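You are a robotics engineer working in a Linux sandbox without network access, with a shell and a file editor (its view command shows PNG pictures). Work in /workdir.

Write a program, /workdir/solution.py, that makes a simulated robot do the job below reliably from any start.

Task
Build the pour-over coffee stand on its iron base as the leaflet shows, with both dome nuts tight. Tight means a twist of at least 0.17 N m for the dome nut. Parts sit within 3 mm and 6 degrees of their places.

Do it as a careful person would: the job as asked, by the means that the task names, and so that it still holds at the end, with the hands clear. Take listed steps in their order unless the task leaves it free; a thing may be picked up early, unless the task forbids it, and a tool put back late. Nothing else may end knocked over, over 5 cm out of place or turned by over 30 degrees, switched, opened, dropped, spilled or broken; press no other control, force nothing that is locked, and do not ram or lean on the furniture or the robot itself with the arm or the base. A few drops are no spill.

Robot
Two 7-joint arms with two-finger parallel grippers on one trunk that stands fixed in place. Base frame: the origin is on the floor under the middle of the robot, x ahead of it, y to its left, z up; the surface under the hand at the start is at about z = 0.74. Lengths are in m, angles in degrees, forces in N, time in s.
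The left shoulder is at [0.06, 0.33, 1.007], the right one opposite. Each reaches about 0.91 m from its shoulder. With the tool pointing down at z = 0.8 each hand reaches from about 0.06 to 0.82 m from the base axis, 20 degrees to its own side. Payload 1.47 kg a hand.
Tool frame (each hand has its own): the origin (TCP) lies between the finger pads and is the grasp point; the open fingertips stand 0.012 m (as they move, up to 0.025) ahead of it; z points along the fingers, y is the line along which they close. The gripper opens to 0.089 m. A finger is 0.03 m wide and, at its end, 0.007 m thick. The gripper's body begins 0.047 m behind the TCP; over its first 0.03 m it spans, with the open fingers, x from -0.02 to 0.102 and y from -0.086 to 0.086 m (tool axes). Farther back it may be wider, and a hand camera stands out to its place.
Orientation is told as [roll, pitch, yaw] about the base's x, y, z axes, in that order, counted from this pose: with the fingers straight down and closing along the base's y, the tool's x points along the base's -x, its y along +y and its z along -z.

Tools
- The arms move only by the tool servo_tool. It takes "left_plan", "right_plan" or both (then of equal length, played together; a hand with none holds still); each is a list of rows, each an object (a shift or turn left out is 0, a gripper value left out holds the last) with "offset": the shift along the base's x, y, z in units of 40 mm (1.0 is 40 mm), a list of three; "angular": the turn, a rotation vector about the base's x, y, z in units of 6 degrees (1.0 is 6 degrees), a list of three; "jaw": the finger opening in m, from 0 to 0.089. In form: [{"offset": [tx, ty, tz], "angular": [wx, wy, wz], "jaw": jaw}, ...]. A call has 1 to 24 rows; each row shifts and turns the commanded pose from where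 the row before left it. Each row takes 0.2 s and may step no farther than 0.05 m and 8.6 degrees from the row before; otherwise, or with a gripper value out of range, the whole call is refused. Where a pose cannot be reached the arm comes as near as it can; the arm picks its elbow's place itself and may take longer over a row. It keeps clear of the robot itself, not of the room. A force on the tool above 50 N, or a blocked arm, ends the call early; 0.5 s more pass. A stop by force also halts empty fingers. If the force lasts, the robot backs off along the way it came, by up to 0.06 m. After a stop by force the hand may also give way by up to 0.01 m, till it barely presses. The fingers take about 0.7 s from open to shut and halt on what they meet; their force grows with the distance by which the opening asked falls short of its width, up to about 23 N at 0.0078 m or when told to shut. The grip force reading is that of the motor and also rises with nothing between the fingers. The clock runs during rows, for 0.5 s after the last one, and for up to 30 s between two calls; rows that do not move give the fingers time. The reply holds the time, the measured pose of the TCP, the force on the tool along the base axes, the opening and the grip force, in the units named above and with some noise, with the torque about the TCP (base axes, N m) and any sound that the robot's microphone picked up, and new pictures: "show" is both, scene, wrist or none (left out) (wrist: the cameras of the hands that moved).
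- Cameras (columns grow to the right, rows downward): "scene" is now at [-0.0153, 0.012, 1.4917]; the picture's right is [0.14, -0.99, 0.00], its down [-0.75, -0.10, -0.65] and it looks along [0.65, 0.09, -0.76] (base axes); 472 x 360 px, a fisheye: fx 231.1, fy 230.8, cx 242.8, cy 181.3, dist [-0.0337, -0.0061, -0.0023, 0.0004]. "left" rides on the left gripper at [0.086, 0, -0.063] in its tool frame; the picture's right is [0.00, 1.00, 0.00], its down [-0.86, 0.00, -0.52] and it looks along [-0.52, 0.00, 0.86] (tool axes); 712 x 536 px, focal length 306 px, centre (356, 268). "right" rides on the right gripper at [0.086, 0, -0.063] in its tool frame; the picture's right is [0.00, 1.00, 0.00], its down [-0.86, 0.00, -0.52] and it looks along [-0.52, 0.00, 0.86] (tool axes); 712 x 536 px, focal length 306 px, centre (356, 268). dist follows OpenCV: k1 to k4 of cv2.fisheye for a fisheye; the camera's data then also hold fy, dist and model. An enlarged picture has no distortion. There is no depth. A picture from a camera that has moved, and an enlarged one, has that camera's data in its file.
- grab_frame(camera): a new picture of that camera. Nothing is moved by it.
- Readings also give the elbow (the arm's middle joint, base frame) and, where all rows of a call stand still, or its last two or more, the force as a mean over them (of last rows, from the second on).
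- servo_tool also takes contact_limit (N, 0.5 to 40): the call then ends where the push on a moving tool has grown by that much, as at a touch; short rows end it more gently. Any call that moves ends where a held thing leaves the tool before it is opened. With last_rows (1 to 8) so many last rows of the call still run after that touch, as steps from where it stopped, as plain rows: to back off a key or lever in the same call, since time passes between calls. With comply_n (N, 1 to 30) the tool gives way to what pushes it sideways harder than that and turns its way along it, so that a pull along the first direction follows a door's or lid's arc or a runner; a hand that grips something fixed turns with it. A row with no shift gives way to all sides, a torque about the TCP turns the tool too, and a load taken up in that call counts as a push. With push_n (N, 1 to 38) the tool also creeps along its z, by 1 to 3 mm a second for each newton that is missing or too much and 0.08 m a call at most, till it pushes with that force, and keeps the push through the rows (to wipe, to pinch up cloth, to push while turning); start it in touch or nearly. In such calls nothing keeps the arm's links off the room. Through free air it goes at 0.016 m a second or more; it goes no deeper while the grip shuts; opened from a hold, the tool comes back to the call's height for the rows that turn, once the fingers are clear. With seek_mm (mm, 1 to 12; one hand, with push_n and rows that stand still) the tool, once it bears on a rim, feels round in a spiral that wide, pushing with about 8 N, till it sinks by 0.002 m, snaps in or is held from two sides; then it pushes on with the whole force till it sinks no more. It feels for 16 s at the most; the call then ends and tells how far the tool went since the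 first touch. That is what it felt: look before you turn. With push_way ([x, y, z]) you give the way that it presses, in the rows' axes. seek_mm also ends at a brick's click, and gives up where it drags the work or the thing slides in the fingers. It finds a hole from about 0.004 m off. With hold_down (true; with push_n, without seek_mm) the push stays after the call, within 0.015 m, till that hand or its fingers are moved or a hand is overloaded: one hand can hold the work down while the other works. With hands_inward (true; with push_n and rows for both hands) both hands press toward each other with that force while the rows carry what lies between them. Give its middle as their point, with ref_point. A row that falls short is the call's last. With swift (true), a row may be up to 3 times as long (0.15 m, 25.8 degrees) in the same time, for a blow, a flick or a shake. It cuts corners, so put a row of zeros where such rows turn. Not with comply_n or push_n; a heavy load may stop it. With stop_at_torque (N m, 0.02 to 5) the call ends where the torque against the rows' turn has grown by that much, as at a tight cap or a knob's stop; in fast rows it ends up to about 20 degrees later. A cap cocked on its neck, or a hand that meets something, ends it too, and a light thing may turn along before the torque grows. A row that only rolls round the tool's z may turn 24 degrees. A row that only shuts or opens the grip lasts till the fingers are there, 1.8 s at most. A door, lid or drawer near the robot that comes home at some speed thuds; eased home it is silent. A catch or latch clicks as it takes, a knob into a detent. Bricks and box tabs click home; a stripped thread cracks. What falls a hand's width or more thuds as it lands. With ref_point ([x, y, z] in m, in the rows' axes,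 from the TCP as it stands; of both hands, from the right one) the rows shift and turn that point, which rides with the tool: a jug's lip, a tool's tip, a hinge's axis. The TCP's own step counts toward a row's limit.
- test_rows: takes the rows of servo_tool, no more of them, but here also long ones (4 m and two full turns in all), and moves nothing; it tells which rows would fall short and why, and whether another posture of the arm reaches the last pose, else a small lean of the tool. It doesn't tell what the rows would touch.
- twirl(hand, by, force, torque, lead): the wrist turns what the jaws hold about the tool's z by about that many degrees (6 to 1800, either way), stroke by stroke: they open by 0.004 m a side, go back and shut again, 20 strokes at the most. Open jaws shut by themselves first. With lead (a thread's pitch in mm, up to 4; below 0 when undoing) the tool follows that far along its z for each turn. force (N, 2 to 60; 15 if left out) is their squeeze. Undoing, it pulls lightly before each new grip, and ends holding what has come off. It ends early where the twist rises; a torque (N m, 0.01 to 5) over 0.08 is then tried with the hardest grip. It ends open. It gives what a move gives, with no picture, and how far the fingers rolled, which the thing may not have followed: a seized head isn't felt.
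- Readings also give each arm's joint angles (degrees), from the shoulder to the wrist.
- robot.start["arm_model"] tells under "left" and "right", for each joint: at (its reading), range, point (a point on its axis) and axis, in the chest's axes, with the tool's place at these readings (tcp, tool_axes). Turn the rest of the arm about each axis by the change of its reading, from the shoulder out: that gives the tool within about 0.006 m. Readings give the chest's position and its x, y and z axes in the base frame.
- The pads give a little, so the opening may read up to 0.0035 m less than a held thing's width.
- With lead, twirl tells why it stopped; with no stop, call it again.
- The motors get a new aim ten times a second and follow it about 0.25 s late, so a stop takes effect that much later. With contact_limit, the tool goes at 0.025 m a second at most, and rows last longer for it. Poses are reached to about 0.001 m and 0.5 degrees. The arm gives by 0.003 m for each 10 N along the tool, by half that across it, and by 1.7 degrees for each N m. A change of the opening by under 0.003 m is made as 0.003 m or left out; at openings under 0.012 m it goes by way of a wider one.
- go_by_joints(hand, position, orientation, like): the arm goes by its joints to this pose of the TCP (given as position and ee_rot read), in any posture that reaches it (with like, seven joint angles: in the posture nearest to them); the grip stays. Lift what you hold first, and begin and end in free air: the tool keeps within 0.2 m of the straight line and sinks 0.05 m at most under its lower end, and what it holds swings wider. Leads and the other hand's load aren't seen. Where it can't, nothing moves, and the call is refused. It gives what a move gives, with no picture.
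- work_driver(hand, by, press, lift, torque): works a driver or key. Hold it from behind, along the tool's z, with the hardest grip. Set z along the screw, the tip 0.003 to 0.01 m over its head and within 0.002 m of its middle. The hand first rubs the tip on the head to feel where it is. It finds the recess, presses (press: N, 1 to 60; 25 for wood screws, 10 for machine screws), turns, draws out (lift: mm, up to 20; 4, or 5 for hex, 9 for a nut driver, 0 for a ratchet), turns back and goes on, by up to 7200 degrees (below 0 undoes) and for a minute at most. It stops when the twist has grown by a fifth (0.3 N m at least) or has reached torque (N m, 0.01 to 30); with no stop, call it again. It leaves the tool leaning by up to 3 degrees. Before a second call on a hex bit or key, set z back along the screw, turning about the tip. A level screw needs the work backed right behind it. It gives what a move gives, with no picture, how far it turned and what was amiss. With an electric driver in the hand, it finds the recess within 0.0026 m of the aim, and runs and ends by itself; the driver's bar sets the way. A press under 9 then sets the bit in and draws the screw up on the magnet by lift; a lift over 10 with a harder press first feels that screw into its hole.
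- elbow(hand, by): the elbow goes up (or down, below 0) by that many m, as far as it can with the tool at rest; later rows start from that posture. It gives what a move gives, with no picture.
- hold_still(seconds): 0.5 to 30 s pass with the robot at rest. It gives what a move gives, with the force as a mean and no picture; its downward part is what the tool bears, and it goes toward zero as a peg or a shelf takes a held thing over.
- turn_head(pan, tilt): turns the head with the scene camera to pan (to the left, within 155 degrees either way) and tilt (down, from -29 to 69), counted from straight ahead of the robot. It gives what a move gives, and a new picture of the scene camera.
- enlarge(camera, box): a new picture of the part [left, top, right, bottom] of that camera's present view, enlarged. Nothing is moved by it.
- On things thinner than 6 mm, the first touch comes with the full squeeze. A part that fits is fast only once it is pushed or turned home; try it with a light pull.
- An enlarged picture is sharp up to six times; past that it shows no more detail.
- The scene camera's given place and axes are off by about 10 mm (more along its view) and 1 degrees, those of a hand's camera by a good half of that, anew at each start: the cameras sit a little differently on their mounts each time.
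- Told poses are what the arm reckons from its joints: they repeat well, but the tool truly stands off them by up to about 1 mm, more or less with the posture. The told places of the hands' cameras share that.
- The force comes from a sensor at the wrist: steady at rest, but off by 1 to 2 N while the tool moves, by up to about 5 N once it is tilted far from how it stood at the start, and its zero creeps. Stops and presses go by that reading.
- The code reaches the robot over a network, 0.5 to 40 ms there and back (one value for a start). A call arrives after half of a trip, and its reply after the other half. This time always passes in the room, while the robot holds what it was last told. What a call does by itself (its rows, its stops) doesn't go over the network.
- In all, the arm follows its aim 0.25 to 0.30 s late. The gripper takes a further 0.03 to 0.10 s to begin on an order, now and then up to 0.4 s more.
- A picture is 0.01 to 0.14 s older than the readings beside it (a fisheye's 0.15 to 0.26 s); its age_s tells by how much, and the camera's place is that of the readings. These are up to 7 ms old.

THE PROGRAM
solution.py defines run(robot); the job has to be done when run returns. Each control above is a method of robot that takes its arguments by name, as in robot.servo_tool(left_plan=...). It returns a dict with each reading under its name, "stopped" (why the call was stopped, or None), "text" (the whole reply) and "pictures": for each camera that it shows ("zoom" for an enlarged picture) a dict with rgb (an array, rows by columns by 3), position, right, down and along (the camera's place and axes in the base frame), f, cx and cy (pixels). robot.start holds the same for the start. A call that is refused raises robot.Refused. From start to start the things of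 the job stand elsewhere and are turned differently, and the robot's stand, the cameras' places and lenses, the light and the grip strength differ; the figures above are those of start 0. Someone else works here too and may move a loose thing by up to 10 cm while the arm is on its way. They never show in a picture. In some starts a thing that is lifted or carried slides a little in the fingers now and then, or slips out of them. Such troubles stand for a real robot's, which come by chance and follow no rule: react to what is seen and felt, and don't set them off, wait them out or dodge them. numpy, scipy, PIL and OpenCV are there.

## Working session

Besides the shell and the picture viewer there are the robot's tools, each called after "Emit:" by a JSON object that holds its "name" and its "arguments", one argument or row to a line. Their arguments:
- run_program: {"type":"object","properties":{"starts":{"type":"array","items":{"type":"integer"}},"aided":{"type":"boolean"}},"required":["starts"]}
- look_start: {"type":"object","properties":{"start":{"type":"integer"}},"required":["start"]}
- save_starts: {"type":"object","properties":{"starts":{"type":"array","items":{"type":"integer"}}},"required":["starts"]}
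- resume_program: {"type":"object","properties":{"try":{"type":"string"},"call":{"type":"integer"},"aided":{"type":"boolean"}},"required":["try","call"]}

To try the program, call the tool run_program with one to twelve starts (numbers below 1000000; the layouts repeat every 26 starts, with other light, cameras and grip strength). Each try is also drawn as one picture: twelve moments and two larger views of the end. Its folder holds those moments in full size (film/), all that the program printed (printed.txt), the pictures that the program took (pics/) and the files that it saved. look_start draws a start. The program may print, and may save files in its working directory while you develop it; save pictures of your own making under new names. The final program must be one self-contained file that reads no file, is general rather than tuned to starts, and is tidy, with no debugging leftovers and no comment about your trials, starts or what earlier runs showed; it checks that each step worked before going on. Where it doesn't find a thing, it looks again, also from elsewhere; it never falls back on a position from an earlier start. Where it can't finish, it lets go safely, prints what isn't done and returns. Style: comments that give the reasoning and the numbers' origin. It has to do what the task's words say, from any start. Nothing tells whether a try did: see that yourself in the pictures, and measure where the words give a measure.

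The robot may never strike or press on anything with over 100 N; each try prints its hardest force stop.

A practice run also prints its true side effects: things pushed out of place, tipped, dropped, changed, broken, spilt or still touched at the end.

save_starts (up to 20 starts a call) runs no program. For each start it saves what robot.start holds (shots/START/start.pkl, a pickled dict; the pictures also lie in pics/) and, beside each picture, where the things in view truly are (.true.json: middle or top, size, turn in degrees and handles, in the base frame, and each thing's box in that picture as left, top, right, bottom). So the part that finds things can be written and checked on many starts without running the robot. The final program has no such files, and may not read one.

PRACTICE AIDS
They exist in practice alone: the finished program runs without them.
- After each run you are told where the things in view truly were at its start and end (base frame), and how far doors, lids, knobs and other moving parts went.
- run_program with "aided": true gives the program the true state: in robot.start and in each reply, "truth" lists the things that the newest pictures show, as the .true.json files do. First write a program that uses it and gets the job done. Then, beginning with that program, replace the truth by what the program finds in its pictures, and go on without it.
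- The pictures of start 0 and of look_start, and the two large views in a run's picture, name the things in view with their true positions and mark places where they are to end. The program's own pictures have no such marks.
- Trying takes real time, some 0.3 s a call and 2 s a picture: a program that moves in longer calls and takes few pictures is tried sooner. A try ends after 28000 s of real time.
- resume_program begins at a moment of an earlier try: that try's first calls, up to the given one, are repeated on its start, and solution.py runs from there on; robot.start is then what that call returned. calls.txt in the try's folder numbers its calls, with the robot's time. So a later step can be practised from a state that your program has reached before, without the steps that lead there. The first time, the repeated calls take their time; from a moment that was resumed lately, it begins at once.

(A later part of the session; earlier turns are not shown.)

Emit:
{"name": "run_program", "arguments": {
  "starts": [492358,503025,513718,524411,535104,545771]
}}

```text
start 492358: the program ran to its end; ended at 1405 s after 838 calls; force stops 0; side effects: mill nut was pushed out of place; picture: runs/068_start492358/film.png
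truly, at the start (base frame, m): iron stand base middle [0.667, -0.048, 0.759], turned -93.0 degrees; walnut post middle [0.783, 0.0, 0.814], turned -94.0 degrees; walnut post middle [0.779, -0.06, 0.814], turned -94.0 degrees; glass beaker middle [0.699, 0.118, 0.786], turned 117.0 degrees; brass bridge middle [0.557, -0.081, 0.758], turned -90.0 degrees; teal dripper middle [0.519, -0.275, 0.773], turned 106.0 degrees; mesh filter middle [0.719, -0.261, 0.772], turned 143.0 degrees; dome nut middle [0.477, -0.068, 0.75], turned -88.0 degrees; dome nut middle [0.739, 0.192, 0.75], turned -111.0 degrees; bridge rest middle [0.557, -0.081, 0.747], turned -90.0 degrees; red tape gun middle [0.569, 0.354, 0.769], turned 10.0 degrees; crank grip middle [0.565, -0.388, 0.758], turned -90.0 degrees; crank nut middle [0.645, -0.378, 0.749], turned -90.0 degrees; crank spacer middle [0.645, -0.435, 0.744], turned -90.0 degrees; mill crank middle [0.565, -0.491, 0.751], turned -90.0 degrees
truly, at the end (base frame, m): iron stand base middle [0.667, -0.048, 0.759], turned -93.0 degrees; walnut post middle [0.67, 0.027, 0.82], turned -95.0 degrees; walnut post middle [0.663, -0.124, 0.82], turned -94.0 degrees; glass beaker middle [0.667, -0.049, 0.8], turned 101.0 degrees; brass bridge middle [0.667, -0.048, 0.87], turned -93.0 degrees; teal dripper middle [0.666, -0.048, 0.895], turned 162.0 degrees; mesh filter middle [0.667, -0.048, 0.91], turned 138.0 degrees; dome nut middle [0.663, -0.124, 0.884], turned -77.0 degrees; dome nut middle [0.67, 0.027, 0.884], turned -93.0 degrees; brown carton back bottom flap middle [0.436, 0.57, 0.751], turned to 0.0 degrees (shut 90.0, open 0.0); brown carton front bottom flap middle [0.436, 0.71, 0.742], turned to 0.0 degrees (shut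 90.0, open 0.0); brown carton left bottom flap middle [0.44, 0.74, 0.748], turned to 0.0 degrees (shut 90.0, open 0.0); brown carton back wall middle [0.525, 0.57, 0.751], turned to 178.0 degrees (shut 90.0, open 0.0); brown carton left wall middle [0.525, 0.74, 0.748], turned to 2.0 degrees (shut 90.0, open 0.0); ring burr middle [0.56, -0.728, 0.75], turned -90.0 degrees; mill crank middle [0.565, -0.491, 0.751], turned -90.0 degrees
truly, parts that move: brown carton right top flap turns from 90 (shut) to 0 (open) degrees: -0 at the start, -0 to -0 on the way, -0 at the end; brown carton back top flap turns from 90 (shut) to 0 (open) degrees: 0 at the start, 0 to 0 on the way, 0 at the end; brown carton right wall turns from 90 (shut) to 0 (open) degrees: 2 at the start, 2 to 2 on the way, 2 at the end; brown carton back bottom flap turns from 90 (shut) to 0 (open) degrees: 0 at the start, 0 to 0 on the way, 0 at the end; brown carton right bottom flap turns from 90 (shut) to 0 (open) degrees: -0 at the start, -0 to -0 on the way, -0 at the end; brown carton front bottom flap turns from 90 (shut) to 0 (open) degrees: 0 at the start, 0 to 0 on the way, 0 at the end; brown carton left bottom flap turns from 90 (shut) to 0 (open) degrees: 0 at the start, 0 to 0 on the way, 0 at the end; brown carton back wall turns from 90 (shut) to 0 (open) degrees: 178 at the start, 178 to 178 on the way, 178 at the end
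Fitting the bridge: a part slipped out of the right hand.
Fitting the nut: the nut does not go into its place.
Fitting the nut: the nut does not go into its place.
Fitting the nut: the nut does not go into its place.
The stand is built.

start 503025: the program ran to its end; ended at 822 s after 359 calls; force stops 0; side effects: none; picture: runs/068_start503025/film.png
truly, at the start (base frame, m): iron stand base middle [0.665, 0.0, 0.759], turned -90.0 degrees; walnut post middle [0.776, 0.13, 0.814], turned -89.0 degrees; walnut post middle [0.777, 0.07, 0.814], turned -89.0 degrees; glass beaker middle [0.578, 0.195, 0.786], turned 95.0 degrees; brass bridge middle [0.515, -0.002, 0.758], turned -57.0 degrees; teal dripper middle [0.45, -0.16, 0.773], turned 178.0 degrees; mesh filter middle [0.688, -0.184, 0.772], turned -16.0 degrees; dome nut middle [0.456, 0.178, 0.75], turned 22.0 degrees; dome nut middle [0.692, 0.15, 0.75], turned 24.0 degrees; crank grip middle [0.565, -0.288, 0.758], turned -90.0 degrees; crank nut middle [0.645, -0.278, 0.749], turned -90.0 degrees; crank spacer middle [0.645, -0.335, 0.744], turned -90.0 degrees; mill crank middle [0.565, -0.391, 0.751], turned -90.0 degrees; grind setting ring middle [0.645, -0.4, 0.75], turned -90.0 degrees; spoked bearing ring middle [0.725, -0.298, 0.75], turned -90.0 degrees; copper hopper middle [0.735, -0.39, 0.767], turned -90.0 degrees
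truly, at the end (base frame, m): iron stand base middle [0.665, 0.0, 0.759], turned -90.0 degrees; walnut post middle [0.665, -0.076, 0.82], turned -91.0 degrees; walnut post middle [0.665, 0.076, 0.82], turned -92.0 degrees; glass beaker middle [0.665, 0.0, 0.8], turned 51.0 degrees; brass bridge middle [0.665, 0.0, 0.87], turned -89.0 degrees; teal dripper middle [0.664, 0.0, 0.895], turned -138.0 degrees; mesh filter middle [0.664, 0.0, 0.91], turned -30.0 degrees; dome nut middle [0.665, -0.076, 0.884], turned -32.0 degrees; dome nut middle [0.665, 0.076, 0.884], turned 1.0 degrees; brown carton back bottom flap middle [0.436, 0.67, 0.751], turned to 0.0 degrees (shut 90.0, open 0.0); brown carton back wall middle [0.525, 0.67, 0.751], turned to 178.0 degrees (shut 90.0, open 0.0); brown carton front bottom flap middle [0.436, 0.81, 0.742], turned to 0.0 degrees (shut 90.0, open 0.0); ring burr middle [0.56, -0.628, 0.75], turned -90.0 degrees; brown carton left bottom flap middle [0.44, 0.84, 0.748], turned to 0.0 degrees (shut 90.0, open 0.0); grounds drawer middle [0.597, -0.725, 0.762], turned -90.0 degrees; brown carton back top flap middle [0.614, 0.67, 0.751], turned to 0.0 degrees (shut 90.0, open 0.0)
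truly, parts that move: brown carton back bottom flap turns from 90 (shut) to 0 (open) degrees: 0 at the start, 0 to 0 on the way, 0 at the end; brown carton right bottom flap turns from 90 (shut) to 0 (open) degrees: -0 at the start, -0 to -0 on the way, -0 at the end; brown carton back wall turns from 90 (shut) to 0 (open) degrees: 178 at the start, 178 to 178 on the way, 178 at the end; brown carton front bottom flap turns from 90 (shut) to 0 (open) degrees: 0 at the start, 0 to 0 on the way, 0 at the end; brown carton left bottom flap turns from 90 (shut) to 0 (open) degrees: 0 at the start, 0 to 0 on the way, 0 at the end; brown carton back top flap turns from 90 (shut) to 0 (open) degrees: 0 at the start, 0 to 0 on the way, 0 at the end; brown carton right wall turns from 90 (shut) to 0 (open) degrees: 2 at the start, 2 to 2 on the way, 2 at the end
Fitting the filter: the filter does not sit right.
The stand is built.

start 513718: the program ran to its end; ended at 777 s after 346 calls; force stops 0; side effects: none; picture: runs/068_start513718/film.png
truly, at the start (base frame, m): iron stand base middle [0.66, 0.015, 0.759], turned -90.0 degrees; walnut post middle [0.758, 0.128, 0.814], turned -92.0 degrees; walnut post middle [0.756, 0.068, 0.814], turned -92.0 degrees; glass beaker middle [0.727, 0.248, 0.786], turned 79.0 degrees; brass bridge middle [0.519, 0.035, 0.758], turned -84.0 degrees; teal dripper middle [0.524, -0.198, 0.773], turned 175.0 degrees; mesh filter middle [0.749, -0.171, 0.772], turned -87.0 degrees; dome nut middle [0.583, 0.177, 0.75], turned -176.0 degrees; dome nut middle [0.69, 0.167, 0.75], turned 18.0 degrees; crank grip middle [0.565, -0.288, 0.758], turned -90.0 degrees; bridge rest middle [0.519, 0.035, 0.747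], turned -84.0 degrees; crank nut middle [0.645, -0.278, 0.749], turned -90.0 degrees; mill crank middle [0.565, -0.391, 0.751], turned -90.0 degrees; crank spacer middle [0.645, -0.335, 0.744], turned -90.0 degrees; red tape gun middle [0.569, 0.454, 0.769], turned 10.0 degrees; spoked bearing ring middle [0.725, -0.298, 0.75], turned -90.0 degrees
truly, at the end (base frame, m): iron stand base middle [0.66, 0.015, 0.759], turned -90.0 degrees; walnut post middle [0.66, -0.061, 0.82], turned -1.0 degrees; walnut post middle [0.66, 0.091, 0.82], turned -92.0 degrees; glass beaker middle [0.66, 0.015, 0.8], turned 19.0 degrees; brass bridge middle [0.66, 0.016, 0.87], turned -90.0 degrees; teal dripper middle [0.66, 0.016, 0.895], turned -169.0 degrees; mesh filter middle [0.66, 0.016, 0.91], turned -58.0 degrees; dome nut middle [0.66, -0.061, 0.884], turned 112.0 degrees; dome nut middle [0.66, 0.091, 0.884], turned 58.0 degrees; brown carton back bottom flap middle [0.436, 0.67, 0.751], turned to 0.0 degrees (shut 90.0, open 0.0); brown carton back wall middle [0.525, 0.67, 0.751], turned to 178.0 degrees (shut 90.0, open 0.0); brown carton front bottom flap middle [0.436, 0.81, 0.742], turned to 0.0 degrees (shut 90.0, open 0.0); ring burr middle [0.56, -0.628, 0.75], turned -90.0 degrees; brown carton left bottom flap middle [0.44, 0.84, 0.748], turned to 0.0 degrees (shut 90.0, open 0.0); grounds drawer middle [0.597, -0.725, 0.762], turned -90.0 degrees; brown carton back top flap middle [0.614, 0.67, 0.751], turned to 0.0 degrees (shut 90.0, open 0.0)
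truly, parts that move: brown carton back bottom flap turns from 90 (shut) to 0 (open) degrees: 0 at the start, 0 to 0 on the way, 0 at the end; brown carton right bottom flap turns from 90 (shut) to 0 (open) degrees: -0 at the start, -0 to -0 on the way, -0 at the end; brown carton back wall turns from 90 (shut) to 0 (open) degrees: 178 at the start, 178 to 178 on the way, 178 at the end; brown carton front bottom flap turns from 90 (shut) to 0 (open) degrees: 0 at the start, 0 to 0 on the way, 0 at the end; brown carton left bottom flap turns from 90 (shut) to 0 (open) degrees: 0 at the start, 0 to 0 on the way, 0 at the end; brown carton right top flap turns from 90 (shut) to 0 (open) degrees: -0 at the start, -0 to -0 on the way, -0 at the end; brown carton back top flap turns from 90 (shut) to 0 (open) degrees: 0 at the start, 0 to 0 on the way, 0 at the end; brown carton left wall turns from 90 (shut) to 0 (open) degrees: 2 at the start, 2 to 2 on the way, 2 at the end
The stand is built.

start 524411: the program ran to its end; ended at 927 s after 458 calls; force stops 0; side effects: none; picture: runs/068_start524411/film.png
truly, at the start (base frame, m): iron stand base middle [0.659, -0.036, 0.759], turned -95.0 degrees; walnut post middle [0.778, 0.051, 0.814], turned -94.0 degrees; walnut post middle [0.774, -0.009, 0.814], turned -94.0 degrees; glass beaker middle [0.63, 0.198, 0.786], turned 29.0 degrees; brass bridge middle [0.521, -0.021, 0.758], turned -100.0 degrees; teal dripper middle [0.597, -0.234, 0.773], turned -171.0 degrees; mesh filter middle [0.756, -0.209, 0.772], turned -84.0 degrees; dome nut middle [0.496, 0.24, 0.75], turned -30.0 degrees; dome nut middle [0.39, 0.062, 0.75], turned -130.0 degrees; crank grip middle [0.565,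 -0.338, 0.758], turned -90.0 degrees; crank nut middle [0.645, -0.328, 0.749], turned -90.0 degrees; mill crank middle [0.565, -0.441, 0.751], turned -90.0 degrees; crank spacer middle [0.645, -0.385, 0.744], turned -90.0 degrees; grind setting ring middle [0.645, -0.45, 0.75], turned -90.0 degrees; bridge rest middle [0.521, -0.021, 0.747], turned -100.0 degrees; spoked bearing ring middle [0.725, -0.348, 0.75], turned -90.0 degrees
truly, at the end (base frame, m): iron stand base middle [0.658, -0.036, 0.759], turned -95.0 degrees; walnut post middle [0.665, 0.04, 0.82], turned -97.0 degrees; walnut post middle [0.652, -0.112, 0.82], turned -97.0 degrees; glass beaker middle [0.658, -0.036, 0.8], turned -21.0 degrees; brass bridge middle [0.658, -0.037, 0.87], turned -95.0 degrees; teal dripper middle [0.658, -0.037, 0.895], turned -161.0 degrees; mesh filter middle [0.659, -0.037, 0.91], turned -76.0 degrees; dome nut middle [0.665, 0.04, 0.884], turned -101.0 degrees; dome nut middle [0.652, -0.112, 0.884], turned -159.0 degrees; brown carton back bottom flap middle [0.436, 0.62, 0.751], turned to 0.0 degrees (shut 90.0, open 0.0); brown carton front bottom flap middle [0.436, 0.76, 0.742], turned to 0.0 degrees (shut 90.0, open 0.0); brown carton back wall middle [0.525, 0.62, 0.751], turned to 178.0 degrees (shut 90.0, open 0.0); brown carton left bottom flap middle [0.44, 0.79, 0.748], turned to 0.0 degrees (shut 90.0, open 0.0); ring burr middle [0.56, -0.678, 0.75], turned -90.0 degrees; brown carton left wall middle [0.525, 0.79, 0.748], turned to 2.0 degrees (shut 90.0, open 0.0); brown carton back top flap middle [0.614, 0.62, 0.751], turned to 0.0 degrees (shut 90.0, open 0.0)
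truly, parts that move: brown carton right top flap turns from 90 (shut) to 0 (open) degrees: -0 at the start, -0 to -0 on the way, -0 at the end; brown carton back bottom flap turns from 90 (shut) to 0 (open) degrees: 0 at the start, 0 to 0 on the way, 0 at the end; brown carton right bottom flap turns from 90 (shut) to 0 (open) degrees: -0 at the start, -0 to -0 on the way, -0 at the end; brown carton front bottom flap turns from 90 (shut) to 0 (open) degrees: 0 at the start, 0 to 0 on the way, 0 at the end; brown carton back wall turns from 90 (shut) to 0 (open) degrees: 178 at the start, 178 to 178 on the way, 178 at the end; brown carton left bottom flap turns from 90 (shut) to 0 (open) degrees: 0 at the start, 0 to 0 on the way, 0 at the end; brown carton right wall turns from 90 (shut) to 0 (open) degrees: 2 at the start, 2 to 2 on the way, 2 at the end; brown carton back top flap turns from 90 (shut) to 0 (open) degrees: 0 at the start, 0 to 0 on the way, 0 at the end
Fitting the nut: a part slipped out of the right hand.
Fitting the nut: a part slipped out of the left hand.
The stand is built.

start 535104: the program ran to its end; ended at 750 s after 324 calls; force stops 0; side effects: none; picture: runs/068_start535104/film.png
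truly, at the start (base frame, m): iron stand base middle [0.679, 0.028, 0.759], turned -90.0 degrees; walnut post middle [0.782, 0.096, 0.814], turned -96.0 degrees; walnut post middle [0.776, 0.036, 0.814], turned -96.0 degrees; glass beaker middle [0.438, 0.097, 0.786], turned -3.0 degrees; brass bridge middle [0.556, -0.007, 0.758], turned -93.0 degrees; teal dripper middle [0.537, -0.171, 0.773], turned 70.0 degrees; mesh filter middle [0.693, -0.187, 0.772], turned -172.0 degrees; dome nut middle [0.641, 0.277, 0.75], turned -79.0 degrees; dome nut middle [0.589, 0.123, 0.75], turned 125.0 degrees; crank grip middle [0.565, -0.288, 0.758], turned -90.0 degrees; bridge rest middle [0.556, -0.007, 0.747], turned -93.0 degrees; crank nut middle [0.645, -0.278, 0.749], turned -90.0 degrees; mill crank middle [0.565, -0.391, 0.751], turned -90.0 degrees; crank spacer middle [0.645, -0.335, 0.744], turned -90.0 degrees; grind setting ring middle [0.645, -0.4, 0.75], turned -90.0 degrees; spoked bearing ring middle [0.725, -0.298, 0.75], turned -90.0 degrees
truly, at the end (base frame, m): iron stand base middle [0.679, 0.028, 0.759], turned -90.0 degrees; walnut post middle [0.68, 0.104, 0.82], turned -92.0 degrees; walnut post middle [0.679, -0.048, 0.82], turned -91.0 degrees; glass beaker middle [0.679, 0.028, 0.8], turned -32.0 degrees; brass bridge middle [0.679, 0.028, 0.87], turned -90.0 degrees; teal dripper middle [0.678, 0.029, 0.895], turned 115.0 degrees; mesh filter middle [0.678, 0.028, 0.91], turned -172.0 degrees; dome nut middle [0.68, 0.104, 0.884], turned -105.0 degrees; dome nut middle [0.679, -0.048, 0.884], turned 100.0 degrees; brown carton back bottom flap middle [0.436, 0.67, 0.751], turned to 0.0 degrees (shut 90.0, open 0.0); brown carton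 back wall middle [0.525, 0.67, 0.751], turned to 178.0 degrees (shut 90.0, open 0.0); brown carton front bottom flap middle [0.436, 0.81, 0.742], turned to 0.0 degrees (shut 90.0, open 0.0); ring burr middle [0.56, -0.628, 0.75], turned -90.0 degrees; brown carton left bottom flap middle [0.44, 0.84, 0.748], turned to 0.0 degrees (shut 90.0, open 0.0); grounds drawer middle [0.597, -0.725, 0.762], turned -90.0 degrees; brown carton back top flap middle [0.614, 0.67, 0.751], turned to 0.0 degrees (shut 90.0, open 0.0)
truly, parts that move: brown carton back bottom flap turns from 90 (shut) to 0 (open) degrees: 0 at the start, 0 to 0 on the way, 0 at the end; brown carton right bottom flap turns from 90 (shut) to 0 (open) degrees: -0 at the start, -0 to -0 on the way, -0 at the end; brown carton back wall turns from 90 (shut) to 0 (open) degrees: 178 at the start, 178 to 178 on the way, 178 at the end; brown carton right wall turns from 90 (shut) to 0 (open) degrees: 2 at the start, 2 to 2 on the way, 2 at the end; brown carton front bottom flap turns from 90 (shut) to 0 (open) degrees: 0 at the start, 0 to 0 on the way, 0 at the end; brown carton left bottom flap turns from 90 (shut) to 0 (open) degrees: 0 at the start, 0 to 0 on the way, 0 at the end; brown carton back top flap turns from 90 (shut) to 0 (open) degrees: 0 at the start, 0 to 0 on the way, 0 at the end; brown carton right top flap turns from 90 (shut) to 0 (open) degrees: -0 at the start, -0 to -0 on the way, -0 at the end
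The stand is built.

start 545771: the program ran to its end; ended at 786 s after 330 calls; force stops 0; side effects: none; picture: runs/068_start545771/film.png
truly, at the start (base frame, m): iron stand base middle [0.664, -0.065, 0.759], turned -87.0 degrees; walnut post middle [0.766, 0.08, 0.814], turned -92.0 degrees; walnut post middle [0.764, 0.02, 0.814], turned -92.0 degrees; glass beaker middle [0.597, 0.092, 0.786], turned -122.0 degrees; brass bridge middle [0.546, -0.056, 0.758], turned -85.0 degrees; teal dripper middle [0.452, -0.23, 0.773], turned -58.0 degrees; mesh filter middle [0.619, -0.272, 0.772], turned 93.0 degrees; dome nut middle [0.411, 0.019, 0.75], turned 74.0 degrees; dome nut middle [0.503, 0.128, 0.75], turned -67.0 degrees; bridge rest middle [0.546, -0.056, 0.747], turned -85.0 degrees; crank grip middle [0.565, -0.388, 0.758], turned -90.0 degrees; red tape gun middle [0.569, 0.354, 0.769], turned 10.0 degrees; post holder middle [0.765, 0.05, 0.756], turned -92.0 degrees; crank nut middle [0.645, -0.378, 0.749], turned -90.0 degrees; mill crank middle [0.565, -0.491, 0.751], turned -90.0 degrees
truly, at the end (base frame, m): iron stand base middle [0.664, -0.065, 0.759], turned -87.0 degrees; walnut post middle [0.66, 0.011, 0.82], turned -89.0 degrees; walnut post middle [0.668, -0.141, 0.82], turned -89.0 degrees; glass beaker middle [0.665, -0.065, 0.8], turned -78.0 degrees; brass bridge middle [0.664, -0.065, 0.87], turned -87.0 degrees; teal dripper middle [0.663, -0.065, 0.895], turned -11.0 degrees; mesh filter middle [0.664, -0.065, 0.91], turned 95.0 degrees; dome nut middle [0.668, -0.141, 0.884], turned 22.0 degrees; dome nut middle [0.66, 0.011, 0.884], turned -90.0 degrees; brown carton back bottom flap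 middle [0.436, 0.57, 0.751], turned to 0.0 degrees (shut 90.0, open 0.0); brown carton front bottom flap middle [0.436, 0.71, 0.742], turned to 0.0 degrees (shut 90.0, open 0.0); brown carton left bottom flap middle [0.44, 0.74, 0.748], turned to 0.0 degrees (shut 90.0, open 0.0); brown carton back wall middle [0.525, 0.57, 0.751], turned to 178.0 degrees (shut 90.0, open 0.0); brown carton left wall middle [0.525, 0.74, 0.748], turned to 2.0 degrees (shut 90.0, open 0.0); ring burr middle [0.56, -0.728, 0.75], turned -90.0 degrees; mill crank middle [0.565, -0.491, 0.751], turned -90.0 degrees
truly, parts that move: brown carton right top flap turns from 90 (shut) to 0 (open) degrees: -0 at the start, -0 to -0 on the way, -0 at the end; brown carton back top flap turns from 90 (shut) to 0 (open) degrees: 0 at the start, 0 to 0 on the way, 0 at the end; brown carton right wall turns from 90 (shut) to 0 (open) degrees: 2 at the start, 2 to 2 on the way, 2 at the end; brown carton back bottom flap turns from 90 (shut) to 0 (open) degrees: 0 at the start, 0 to 0 on the way, 0 at the end; brown carton right bottom flap turns from 90 (shut) to 0 (open) degrees: -0 at the start, -0 to -0 on the way, -0 at the end; brown carton front bottom flap turns from 90 (shut) to 0 (open) degrees: 0 at the start, 0 to 0 on the way, 0 at the end; brown carton left bottom flap turns from 90 (shut) to 0 (open) degrees: 0 at the start, 0 to 0 on the way, 0 at the end; brown carton back wall turns from 90 (shut) to 0 (open) degrees: 178 at the start, 178 to 178 on the way, 178 at the end
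The stand is built.
```

View /workdir/runs/068_start492358/film.png

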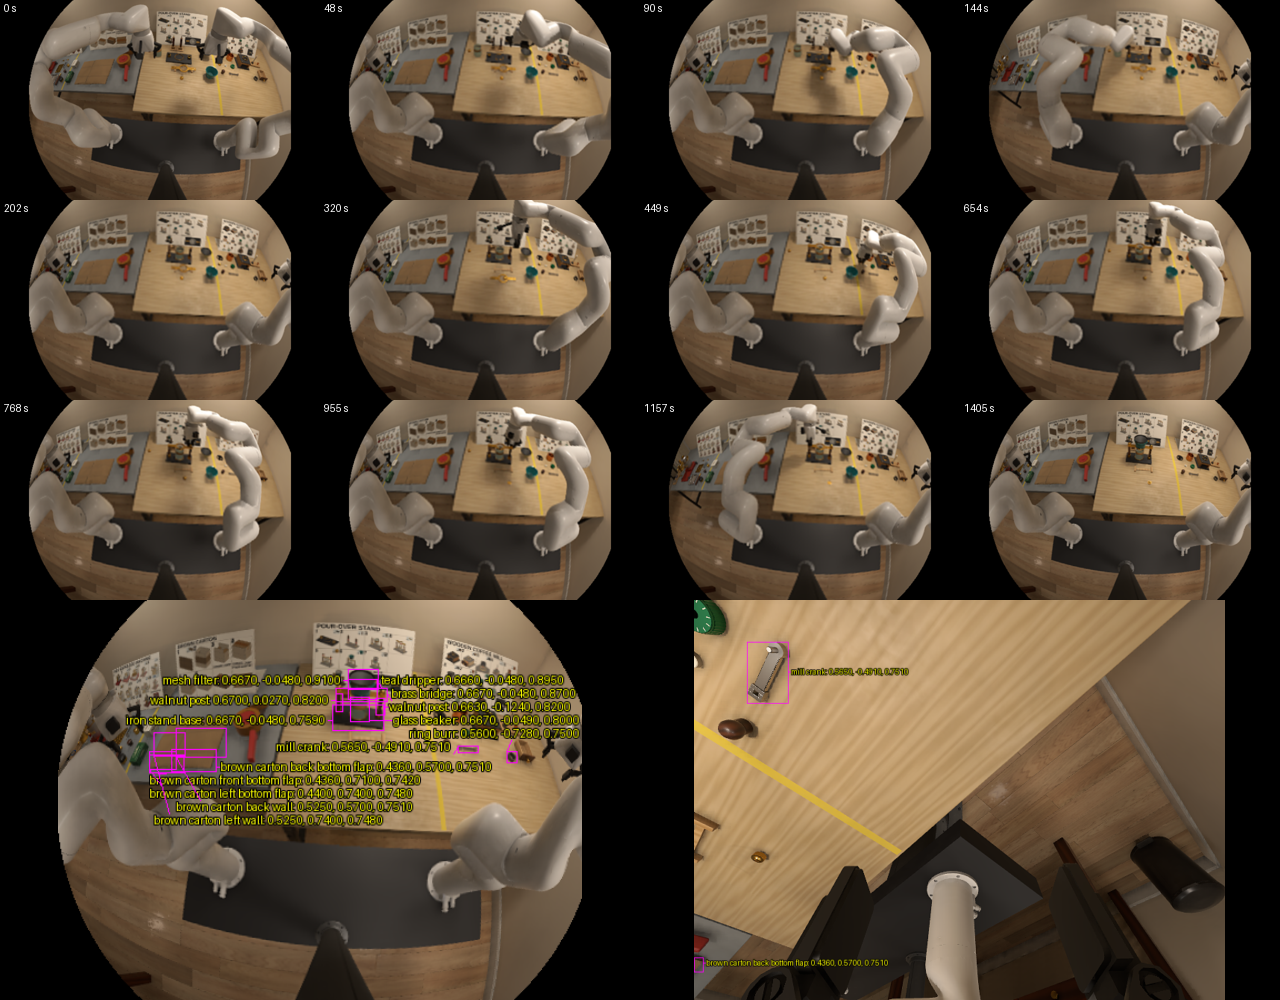

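```bash
cd /workdir; ls runs/068_start492358 | head; ls runs/068_start492358/pics | wc -l; head -5 runs/068_start492358/calls.txt | cut -c1-300; sed -n 1105,1665p solution.py
```

```text
calls.txt
film
film.png
pics
printed.txt
solution.py
396
1 3.4 s go_by_joints
2 4.1 s servo_tool
3 5.5 s go_by_joints
4 6.2 s servo_tool
5 6.2 s grab_frame
        lowest = min(apply(pose, points)[:, 2].min() for pose in poses)
        if min(lowest - arm.table, clearance(poses, points, things)) > 12 * MM:
            return poses
    raise Trouble('there is no free way')


# ---------------------------------------------------------------- the job

class Seat(namedtuple('Seat', 'kind host offset depth')):
    """Where a part goes: its pose on the host, and how far above that the two can first touch."""

    def pose(self):
        return self.host.pose @ self.offset


HIGH = 1.02  # a hand at this height passes over the finished stand (0.94) with its camera
# The reach of a foot that goes into a hole, from its middle toward the diagonal.
FOOT = {'post': 11.3 * MM, 'beaker': 30 * MM, 'dripper': 24.5 * MM}
CONES = 'dripper', 'filter'


def socket(kind, pose):
    """For a post in its seat, the socket round it, whose edges are easily taken for the post's."""
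    return [apply(pose, block(13, 13, 0, 24))] if kind == 'post' else []


class Job:
    def __init__(self, robot):
        self.mishaps = Trouble, robot.Refused
        self.arms = [Arm(robot, side) for side in ('left', 'right')]
        self.parts, self.fixtures, self.stand = [], [], []
        self.area, self.first_views = TABLE_AREA, []
        self.held = self.in_hand = None  # the part in the fingers, and its pose in the tool frame
        self.grip, self.failed = None, Counter()  # the last grip used, and how often each has failed

    def of_kind(self, kind):
        return [part for part in self.parts if part.kind == kind]

    def loose(self):
        return [part for part in self.parts if part not in self.stand]

    def others(self, *things):
        return [thing for thing in self.parts + self.fixtures if thing not in things]

    # ------------------------------------------------------------ finding everything

    def look_round(self):
        """Survey the table with both hands, from other places too if need be."""
        right = self.arms[1]
        right.swing(station(right, PARK))
        for nudge in NUDGES:
            try:
                return self.find_parts([survey(arm, nudge) for arm in self.arms])
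            except Trouble as trouble:
                print(f'Looking round: {trouble}.')
        raise Trouble('the parts were not all found')

    def find_parts(self, own_views):
        """Find every part in the two hands' pictures, and from them what stands round about."""
        views, table = own_views[0] + own_views[1], self.arm.table
        parts, area = [], TABLE_AREA
        for kind, facts in KINDS.items():
            found = sightings(kind, views, table, area, parts)[:facts.count]
            if sum(seen.support > facts.support for seen in found) < facts.count:
                raise Trouble(f'a {kind} is missing')
            parts += [Thing(kind, seen.pose) for seen in found]
            if kind == 'base':
                base = parts[0]
                area = own_area(views, table, base)
                # Each arm is off in height by its own millimetre or two.
                for arm, own in zip(self.arms, own_views):
                    arm.table = fit(base.shape, base.pose, own, UPRIGHT).pose[2, 3]
        self.parts, self.stand, self.area = parts, [base], area
        self.first_views = self.without(self.loose(), views)
        a, b = [post.pose[:3, 3] for post in self.of_kind('post')]
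        _, back, low, high = area
        self.fixtures = [
            Thing('holder', shift(*(a + b)[:2] / 2, table) @ spin(z=heading(a - b))),
            Thing('rest', shift(z=-KINDS['bridge'].foot) @ self.of_kind('bridge')[0].pose),
            Thing('leaflet', shift(back, 0, table)),
            Thing('neighbour', shift(0.6, low, table) @ spin(z=-90)),
            Thing('neighbour', shift(0.6, high, table) @ spin(z=90))]

    @staticmethod
    def without(parts, views):
        return [view.hiding([body for part in parts for body in part.bodies()]) for view in views]

    def look_again(self, seat):
        """Find the base and all loose parts anew; go on looking from elsewhere while one is missing."""
        views, missing = [], [self.stand[0]] + self.loose()
        for nudge, beyond in zip(NUDGES, (0.08, 0.2, 0.2)):
            for arm in sorted(self.arms, key=lambda arm: arm is not self.arm):
                self.use(arm)
                for place in SURVEY[1:]:
                    self.fly(station(arm, place, nudge))
                    arm.set_jaw(OPEN)
                    views.append(arm.look())
            for part in list(missing):
                seen = self.see(part, watching(views, part.corners()))
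                if seen.support > 0.7 and seen.count > 60:
                    self.update(part, seen.pose)
                    missing.remove(part)
            for part in list(missing):
                known = [other for other in self.parts if other not in missing and other.kind != 'base']
                hints = [part.pose] + [shift(z=5 * MM) @ seat.pose()] * (part.kind == seat.kind)
                # All but the flat parts can roll over the tape.
                area = self.area + np.array([0, 0, -beyond, beyond]) * (KINDS[part.kind].lying is not None)
                merit, pose = search(part, hints, self.without(known, views), self.first_views, self.arm.table, area)
                if merit > 0.45:
                    self.update(part, pose)
                    missing.remove(part)
            if not missing:
                return
        raise Lost(f'the {missing[0].kind} is nowhere to be seen')

    # ------------------------------------------------------------ moving about

    def use(self, arm):
        """Work with this arm from now on; the other one makes way."""
        if arm is not self.arm:
            self.fly(station(self.arm, PARK))
            for thing in self.others():
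                thing.pose = shift(z=arm.table - self.arm.table) @ thing.pose
            self.arm = arm

    def fly(self, goal):
        """Take the empty hand over everything to a high pose, with the arm in a fresh posture."""
        arm = self.arm
        if arm.aim[2, 3] < HIGH - MM:
            arm.go(arm.leaned(shift(z=HIGH - arm.aim[2, 3]) @ arm.aim), rest=0)
        arm.swing(arm.leaned(shift(z=max(0, HIGH - goal[2, 3])) @ goal, 15 * MM))

    def travel(self, goal):
        """Carry the held part up, across and down, in separate calls so that no corner is cut."""
        arm = self.arm
        arm.go(arm.leaned(LIFT @ arm.aim), step=0.01)
        points = np.vstack([hand_points(self.grip.opening, self.grip.width), filled(self.held.bodies(self.in_hand))])
        across = way_across(arm, goal, points, self.others(self.held))
        if across[0][2, 3] > arm.aim[2, 3] + MM:
            arm.go(across[0], rest=0)
        arm.go(*across[1:], rest=0)
        arm.go(arm.leaned(goal))

    def clear_of(self, part, tool):
        """The tool pose drawn back and raised till the whole hand is 15 mm over the part."""
        lowest = apply(tool @ BACK, hand_points(self.grip.opening, self.grip.width))[:, 2].min()
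        return self.arm.leaned(shift(z=max(0, part.corners()[:, 2].max() + 15 * MM - lowest)) @ tool @ BACK)

    # ------------------------------------------------------------ measuring

    def unhidden(self, thing, views):
        """The views without the parts that stand in front of the thing."""
        middle, clear = thing.corners().mean(0), []
        for view in views:
            eye = view.pose[:3, 3]
            bodies = [body for other in self.parts if other not in (thing, self.held) for body in other.bodies()
                      if np.linalg.norm(body.mean(0) - eye) < np.linalg.norm(middle - eye)
                      and body[:, 2].max() > thing.pose[2, 3] + 10 * MM]
            if self.held not in (None, thing):
                bodies += self.held.bodies(view.tool @ self.in_hand)
            clear.append(view.hiding(bodies))
        return clear

    def see(self, thing, views):
        """Fit a standing thing within a few millimetres of where it is expected.

        A view that shows only parallel edges fits as well anywhere along them. So the fit stays
        by the expected pose, unless one farther off explains clearly more.
        """
        views = self.unhidden(thing, views)
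        _, other = scan(thing.shape, [thing.pose], views, 4 * MM, MM)[0]
        kept, slid = fit(thing.shape, thing.pose, views, KNOWN), fit(thing.shape, other, views, NEAR)
        return slid if slid.support > kept.support + 0.04 else kept

    def locate(self, thing, views):
        """Bring a standing thing's pose up to date."""
        seen = self.see(thing, views)
        if seen.support < 0.4:
            raise Trouble(f'the {thing.kind} is not where it was')
        self.update(thing, seen.pose)

    def update(self, thing, pose):
        """What has been built moves as one."""
        change = pose @ inverse(thing.pose)
        for moved in self.stand if thing in self.stand else [thing]:
            moved.pose = change @ moved.pose

    def expect(self, parts, view):
        """Make sure that no part is gone from a place which the view shows well."""
        for part in parts:
            seen = self.see(part, [view])
            if seen.count > 60 and seen.support < 0.35:
                raise Trouble(f'the {part.kind} is not where it was')

    def measure_grip(self, views, background=()):
        """See how the held part sits in the fingers, leaving out bodies behind it that would mislead.

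        Returns whether it was seen clearly.
        """
        part, tool = self.held, views[0].tool
        if part.kind == 'post':
            # The pads' edges are easily taken for its sides, so 0.5 mm more is left out along them.
            # With one side hidden, its depth follows only from the fact that the pads centre it.
            background = [*background, *(apply(tool, b) for b in finger_blocks(self.arm.opening - MM))]
            foot, axis = self.in_hand[:3, 3], self.in_hand[:3, 2]
            self.in_hand = shift(y=((foot @ axis) * axis - foot)[1]) @ self.in_hand
        part.pose = tool @ self.in_hand
        if not self.holding():
            raise Trouble(f'the {part.kind} is no longer in the fingers')
        views = [view.hiding(background) for view in views]
        # The bridge's ring can also roll between the pads.
        freedom, rolls = (IN_HAND[:5] + (5,), range(-20, 21, 2)) if part.kind == 'bridge' else (IN_HAND, [0])
        seen = fit(part.shape, part.pose, views, freedom, frame=tool)
        if seen.support < 0.75:  # it may have slid farther than a fit reaches
            guesses = [tool @ spin(y=angle) @ self.in_hand @ spin(z=roll)
                       for angle in range(-24, 25, 2) for roll in rolls]
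            for _, guess in scan(part.shape, guesses, views, 10 * MM, MM, tool[:3, ::2].T)[:3]:
                other = fit(part.shape, guess, views, freedom, frame=tool)
                if other.support > seen.support + 0.1 and other.count > 0.5 * seen.count:
                    seen = other
        if seen.support < 0.4:
            return False
        part.pose, self.in_hand = seen.pose, inverse(tool) @ seen.pose
        return True

    def inspect(self, part, seat):
        """See that the part sits in its seat, and note just where.

        A slantwise look shows heights and leans, but is a millimetre unsure along its own way. So
        the cones, which have the most play, get a second look from the side. The limits are the
        task's 3 mm and 6 degrees, less 1 mm sideways and 1 degree for this measurement's own error.
        """
        arm, base, views = self.arm, self.stand[0], []
        yaws, freedom = ((90, -170), LOOSE) if part.kind in CONES else ((-170,), IN_SEAT)
        part.pose = seat.pose() @ spin(z=heading((inverse(seat.pose()) @ part.pose)[:3, 0]))
        for yaw in yaws:
            self.fly(shift(*base.pose[:2, 3]) @ spin(z=yaw * arm.sign) @ hand(0.09, 0, HIGH))
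            arm.set_jaw(OPEN)
            views += [arm.look(), arm.look(part.corners())]
        on_base = inverse(base.pose) @ part.pose
        self.locate(base, views[::2])
        part.pose = base.pose @ on_base
        views = [view.hiding(socket(part.kind, part.pose)) for view in self.unhidden(part, views)]
        seen = fit(part.shape, part.pose, views, freedom)
        off = inverse(part.pose) @ seen.pose
        close = np.linalg.norm(off[:3, 3]) < 3 * MM and apart(seen.pose, part.pose) < 2 * MM and lean(off) < 5
        if seen.support < 0.4:
            raise Trouble(f'the {part.kind} is not seen in its place')
        if not close:
            part.pose = seen.pose
            raise Askew(f'the {part.kind} does not sit right')
        part.pose = part.pose @ shift(*off[:2, 3])

    # ------------------------------------------------------------ taking and setting down

    def take(self, part, plan, wary):
        """Grip a part. If wary, see first that no loose part has been moved."""
        arm, self.grip = plan.arm, plan.grip
        self.use(arm)
        part.pose = part.pose @ spin(z=plan.pick_turn)
        self.fly(self.clear_of(part, part.pose @ plan.grip.tool))
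        if wary:
            self.expect(self.loose(), arm.look())
        arm.go(self.clear_of(part, part.pose @ plan.grip.tool), jaw=plan.grip.opening)
        views = [arm.look(), arm.look(part.corners())]
        # Only so close a look tells which way up a nut is. One that is high up sits on its stud.
        if part.kind == 'nut' and part.pose[2, 3] < arm.table + POST_WOOD:
            seen = tumbled(part, self.unhidden(part, views))
            if seen.support > max(0.6, self.see(part, views).support + 0.15):
                part.pose = seen.pose
                raise Askew('the nut does not rest as it seemed from afar')
        self.locate(part, views)
        tool = part.pose @ plan.grip.tool
        arm.go(self.clear_of(part, tool), rest=0)
        touched = arm.feel(tool @ BACK, 5 * MM) or arm.feel(tool, 5 * MM)
        # Within the last 3 mm, the tips have only met what the part rests on.
        if np.linalg.norm((arm.pose - tool)[:3, 3]) > (3 if touched else 5) * MM:
            raise Trouble(f'the fingers did not get all the way to the {part.kind}')
        if touched:
            arm.rise(1.5 * MM)
        seen = self.see(part, [arm.look()])
        if seen.support < 0.35 or apart(seen.pose, part.pose) > 4 * MM:
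            raise Trouble(f'the {part.kind} is not between the fingers')
        arm.set_jaw(0)
        self.held, self.in_hand = part, inverse(arm.pose) @ part.pose
        if not self.holding():
            width, self.held = arm.opening, None
            arm.set_jaw(plan.grip.opening)
            raise Trouble(f'the fingers closed to {width / MM:.0f} mm on the {part.kind}')

    def holding(self):
        """Whether the opening fits the part; the pads give by up to 3.5 mm."""
        return self.held is not None and max(self.grip.width - 6 * MM, MM) < self.arm.opening < self.grip.width + 5 * MM

    def tool_for(self, pose, plan):
        """The tool pose that brings the held part to the pose, turned about as planned."""
        period = KINDS[self.held.kind].period
        turn = heading((spin(z=plan.put_turn) @ plan.grip.tool @ self.in_hand)[:3, 0])
        turn -= wrap(turn, period) if period else 0
        return pose @ spin(z=turn) @ inverse(self.in_hand)

    def edge_in(self, seated, depth, attempt):
        """Start the held part's foot into its hole edge first. Returns whether it met the rim.

        A socket leaves 0.35 mm a side, less than the arm's error, and a foot that is dragged over
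        the rim turns the part in the fingers. Leaned toward a diagonal, so that this side is 5.5 mm
        lower, the foot dips into the hole from 3.5 mm aside. It is moved till it bears on the wall,
        let down along it and set upright.
        """
        arm, reach = self.arm, FOOT[self.held.kind]
        slant = math.degrees(math.asin(5.5 * MM / (2 * reach)))

        def tool(share, aside, height):
            return shift(z=height) @ seated @ edge @ shift(aside * MM) @ spin(y=share * slant) @ inverse(edge)

        def dip():
            return (arm.pose @ edge - seated @ edge)[2, 3] + 0.3 * MM

        # Each attempt goes on to the next diagonal toward which the arm can lean.
        for diagonal in range(attempt, attempt + 4):
            edge = self.in_hand @ spin(z=45 + 90 * diagonal) @ shift(reach)
            if arm.spare_reach(tool(1, 3.5, depth + 12 * MM)) > 5 * MM:
                break
        arm.go(tool(1, -3.5, depth + 12 * MM), step=0.01, rest=0)
        if not arm.feel(tool(1, -3.5, depth - 14 * MM), 1.2 * MM, 3):
            return False
        arm.follow([tool(1, 2.1, dip())], 1.5 * MM, rest=1)
        arm.feel(tool(1, 2.1, dip() - 3.3 * MM), MM, 3)
        height = dip()
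        # The part gives way in the fingers, so the push against the wall has to go on all the while.
        arm.follow([tool(share, 3.5 - 1.4 * share, height) for share in (0.85, 0.7, 0.55, 0.4, 0.2, 0)])
        if not arm.feel(tool(0, 2.1, height - 4 * MM), 1.5 * MM):
            arm.follow([tool(0, 0.7, height - 4 * MM)], rest=0)
        return True

    def put(self, seat, plan):
        """Bring the held part into its seat, by sight and then by feel."""
        arm, part = self.arm, self.held

        def goal(height):
            return arm.leaned(shift(z=height) @ self.tool_for(seat.pose(), plan))

        def still_to_go():
            return (arm.pose @ self.in_hand - seat.pose())[2, 3]

        # From a little behind, the camera sees the seat beside the part's foot. The long bridge
        # would hide the base's ends from there, so it is held off sideways, toward the robot.
        way = wrap(heading(seat.pose()[:3, 1]), 180) if part.kind == 'bridge' else heading(goal(0)[:3, 0])
        behind = shift(*-25 * MM * spin(z=way)[:3, 0])
        self.travel(behind @ goal(seat.depth + 15 * MM))
        for attempt in range(5):
            views = [arm.look()]
            if part.kind in ('post', 'nut'):
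                views.append(arm.look(np.vstack([apply(seat.pose(), block(15, 15, 0, 25)),
                                                 apply(arm.pose @ self.in_hand, block(15, 15, 0, 20))])))
            if not self.measure_grip(views, socket(part.kind, seat.pose())):
                raise Trouble(f'the {part.kind} is not seen clearly in the fingers')
            self.locate(seat.host, views)
            arm.go(goal(seat.depth + 15 * MM), step=0.01, rest=0)
            tight = part.kind == 'post' or (attempt and part.kind in FOOT)
            started = not tight or self.edge_in(goal(0), seat.depth, attempt)
            # A part that has missed stands a whole depth too high, and a nut meets its thread 7 mm up.
            # A filter that touches early has slid along its slanted wall, and thus sideways too.
            limit = {'nut': 10 * MM, 'filter': 3 * MM}.get(part.kind, min(0.65 * seat.depth, 7 * MM))
            # A nut that grazes the stud's tip can still take on the thread as the hand runs on. The hand
            # then comes back to where it touched, with the post hanging on; only another push tells.
            for _ in range(4 if part.kind == 'nut' else 1):
                touched = started and arm.feel(shift(z=-10 * MM - still_to_go()) @ arm.aim, 1.5 * MM)
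                if still_to_go() < limit:
                    break
            if touched and still_to_go() < limit:
                arm.settle()
                # Nothing centres a cone within its play. The arm moves in steps of about a
                # millimetre, so it is set right only if it has strayed by most of one.
                if part.kind in CONES and apart(arm.pose, goal(0)) > 0.7 * MM:
                    arm.follow([shift(*(goal(0) - arm.pose)[:2, 3]) @ arm.aim], rest=1)
                return
            arm.go(arm.leaned(shift(z=seat.depth + 15 * MM - still_to_go()) @ arm.aim), step=0.01, rest=0)
            arm.go(arm.leaned(behind @ goal(seat.depth + 15 * MM)), step=0.01)
        raise Trouble(f'the {part.kind} does not go into its place')

    def set_aside(self, spot, plan):
        """Set the held part down in a pose on the table."""
        arm, part = self.arm, self.held
        self.travel(shift(z=25 * MM) @ self.tool_for(spot, plan))
        self.measure_grip([arm.look()])
        arm.go(shift(z=15 * MM) @ self.tool_for(spot, plan), step=0.01)
        arm.feel(shift(z=-10 * MM) @ self.tool_for(spot, plan), 1.5 * MM, 3)
        self.release()
        part.pose = shift(*(part.pose - spot)[:2, 3]) @ spot

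    def screw(self, seat):
        """Run the nut down its M6 thread (1 mm a turn, six turns) and tighten it.

        The task wants 0.17 N m; 0.25 is asked for, since the wrist's torque reading is off by a few
        hundredths. The hand creeps by up to 0.5 mm a stroke and would ride off the knurl, so after
        every few strokes it is set back onto the stud's axis, with its tips 5 mm over the bridge.
        """
        arm = self.arm
        home = shift(*(arm.pose @ self.in_hand)[:2, 3], seat.pose()[2, 3]) @ tips_at(5, 24)
        for _ in range(10):
            stopped = arm.twirl(by=600, lead=1.0, torque=0.25)
            if stopped:
                break
            arm.go(arm.leaned(home @ spin(z=heading((inverse(home) @ arm.pose)[:3, 0]))), step=0.01)
        if 'torque asked for' not in (stopped or ''):
            self.held = None
            arm.set_jaw(self.grip.opening)
            raise Trouble('the nut does not come tight')

    def release(self):
        """Open by 7 mm a side and draw back along the fingers, then rise clear."""
        arm, part = self.arm, self.held
        part.pose, self.held = arm.pose @ self.in_hand, None
        arm.set_jaw(min(self.grip.opening, arm.opening + 14 * MM))
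        clear = self.clear_of(part, arm.aim)
        arm.go(arm.leaned(arm.aim @ BACK), step=0.01, rest=0)
        arm.go(clear, rest=0)

    # ------------------------------------------------------------ the steps

    def obstacles(self, part):
        """What a hand at the part has to keep clear of; not the neighbour's place if it lies in it."""
        return [thing for thing in self.others(part)
                if thing.kind != 'neighbour' or thing.gap(part.corners()) > 0]

    def relays(self, part, at_part, at_seat):
        """Poses on the table from which the part could go on: (merit, part, pose, plan to get there)."""
        def rated(pose, *stages):
            legs = [best_plan(start, end, self.failed) for start, end in zip(stages, stages[1:])]
            merits = [leg.merit for leg in legs]
            # Each leg is a further chance of a mishap.
            return 0.8 * min(merits) + 0.2 * np.mean(merits) - 2 * MM * (len(legs) - 1), part, pose, legs[0]

        things, fallen = self.others(part), lean(part.pose) > 30
        # A nut is so short that the fingers which stand it up reach past its foot; it drops that far.
        drop = shift(z=8 * MM if fallen and part.kind == 'nut' else 0)
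        for spot in free_spots(self.arms, part.pose, self.area, self.arm.table, things):
            at_spot = holds(self.arms, part.kind, drop @ spot, things)
            yield rated(spot, at_part, at_spot, at_seat)
            for side in lying(part.kind, 90) if fallen else []:
                at_side = holds(self.arms, part.kind, spot @ side, things)
                yield rated(spot @ side, at_part, at_side, at_spot, at_seat)

    def fetch(self, seat, wary):
        """Take a part for the seat, by way of free spots if no one grip can do it all."""
        parts = [part for part in self.loose() if part.kind == seat.kind]
        for stage in range(4):
            in_seat = [part for part in parts if apart(part.pose, seat.pose()) < 10 * MM]
            at_seat = holds(self.arms, seat.kind, seat.pose(), self.others(seat.host, *in_seat), seat=True)
            at_part = {part: holds(self.arms, part.kind, part.pose, self.obstacles(part)) for part in parts}
            plans = {part: best_plan(at_part[part], at_seat, self.failed) for part in parts}
            part = max(parts, key=lambda part: plans[part].merit)
            plan, spot = plans[part], None
            if plan.merit < 2 * MM and stage < 3:
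                relay = max((relay for part in parts for relay in self.relays(part, at_part[part], at_seat)),
                            key=lambda relay: relay[0])
                if relay[0] > plan.merit:
                    _, part, spot, plan = relay
            # The hand's model is generous and the approach ends at a touch, so a tight plan is still tried.
            if plan.merit < -16 * MM:
                break
            table = self.arm.table
            self.take(part, plan, wary)
            if spot is None:
                return part, plan
            self.set_aside(shift(z=self.arm.table - table) @ spot, plan)
        raise Trouble(f'no hand can get at the {seat.kind} and its place')

    def free_hand(self):
        """After a mishap, put a part that is still held on a free spot, or just draw back."""
        arm, part = self.arm, self.held
        if self.holding():
            grip, things = dataclasses.replace(self.grip, tool=inverse(self.in_hand)), self.others(part)
            spots = free_spots([arm], arm.pose, self.area, arm.table, things)
            poses = spots + [spot @ side for spot in spots for side in lying(part.kind, 90)]
            options = [(*best_turn(arm, part.kind, grip, pose, things), pose) for pose in poses]
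            merit, turn, pose = max(options, key=lambda option: min(option[0], 0))
            self.set_aside(pose, Plan(merit, arm, grip, 0, turn))
        else:
            self.held = None
            arm.follow([arm.leaned(arm.aim @ BACK)], step=0.01, rest=0)

    def bring(self, seat, wary):
        """Get a part into the seat, and let go of it there."""
        for part in self.loose():
            off = inverse(seat.pose()) @ part.pose
            if part.kind == seat.kind == 'nut' and apart(off, shift()) < 3 * MM and abs(off[2, 3]) < 12 * MM:
                # This one is on its stud already, so it must not be lifted.
                at_part = holds(self.arms, 'nut', part.pose, self.others(part, seat.host), seat=True)
                self.take(part, best_plan(at_part, at_part, self.failed), wary)
                break
        else:
            part, plan = self.fetch(seat, wary)
            self.put(seat, plan)
        if part.kind == 'nut':
            self.screw(seat)
        self.release()
        return part

    def fit_part(self, seat):
        """One of the leaflet's steps, with fresh starts after a mishap."""
        mishap = None
        for _ in range(15):
            try:
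                if mishap and not isinstance(mishap, Askew):
                    self.free_hand()
                    self.look_again(seat)
                part = self.bring(seat, wary=not mishap)
                self.inspect(part, seat)
                self.stand.append(part)
                return part
            except self.mishaps as trouble:
                print(f'Fitting the {seat.kind}: {trouble}.')
                self.failed[self.arm, self.grip] += 1
                mishap = trouble
                if isinstance(mishap, Lost):
                    break
        raise Trouble(f'the {seat.kind} could not be fitted')

    def far_first(self, seats):
        """Seats for a pair of parts, so ordered that the second part is not carried past the first."""
        source = next(part for part in self.loose() if part.kind == seats[0].kind)
        return sorted(seats, key=lambda seat: -apart(seat.pose(), source.pose))

    def build(self):
        """The leaflet's steps in their order. The heights are those of the parts' shapes."""
        base, ends = self.stand[0], (SOCKET_X, -SOCKET_X)
        for seat in self.far_first([Seat('post', base, shift(x, 0, PLATE_TOP), SOCKET_TOP - PLATE_TOP) for x in ends]):
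            self.fit_part(seat)
        self.fit_part(Seat('beaker', base, shift(z=PLATE_TOP), 6 * MM))
        bridge = self.fit_part(Seat('bridge', base, shift(z=PLATE_TOP + POST_WOOD), POST_TOP - POST_WOOD))
        for seat in self.far_first([Seat('nut', bridge, shift(x, 0, BRIDGE_THICK), 12 * MM) for x in ends]):
            self.fit_part(seat)
        dripper = self.fit_part(Seat('dripper', bridge, shift(z=-4 * MM), 12 * MM))
        # The filter has 2 mm of play. It goes on the base's axis, or that would add to the dripper's play.
        x, y = (inverse(dripper.pose) @ base.pose)[:2, 3]
        self.fit_part(Seat('filter', dripper, shift(x, y, 16.5 * MM), 50 * MM))

    def finish(self):
        """Put down what is still held, take the hand away, and tell what is not done."""
        try:
            if self.held is not None:
                self.free_hand()
            self.fly(station(self.arm, PARK))
        except self.mishaps as trouble:
            print(f'Clearing away: {trouble}.')
        undone = Counter({kind: facts.count for kind, facts in KINDS.items() if kind != 'base'})
        undone -= Counter(part.kind for part in self.stand)
        print(f'Not in place: {", ".join(undone.elements())}.' if undone else 'The stand is built.')


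def run(robot):
    job = Job(robot)
    try:
        job.look_round()
        job.build()
    except job.mishaps as trouble:
        print(f'Giving up: {trouble}.')
    job.finish()
```

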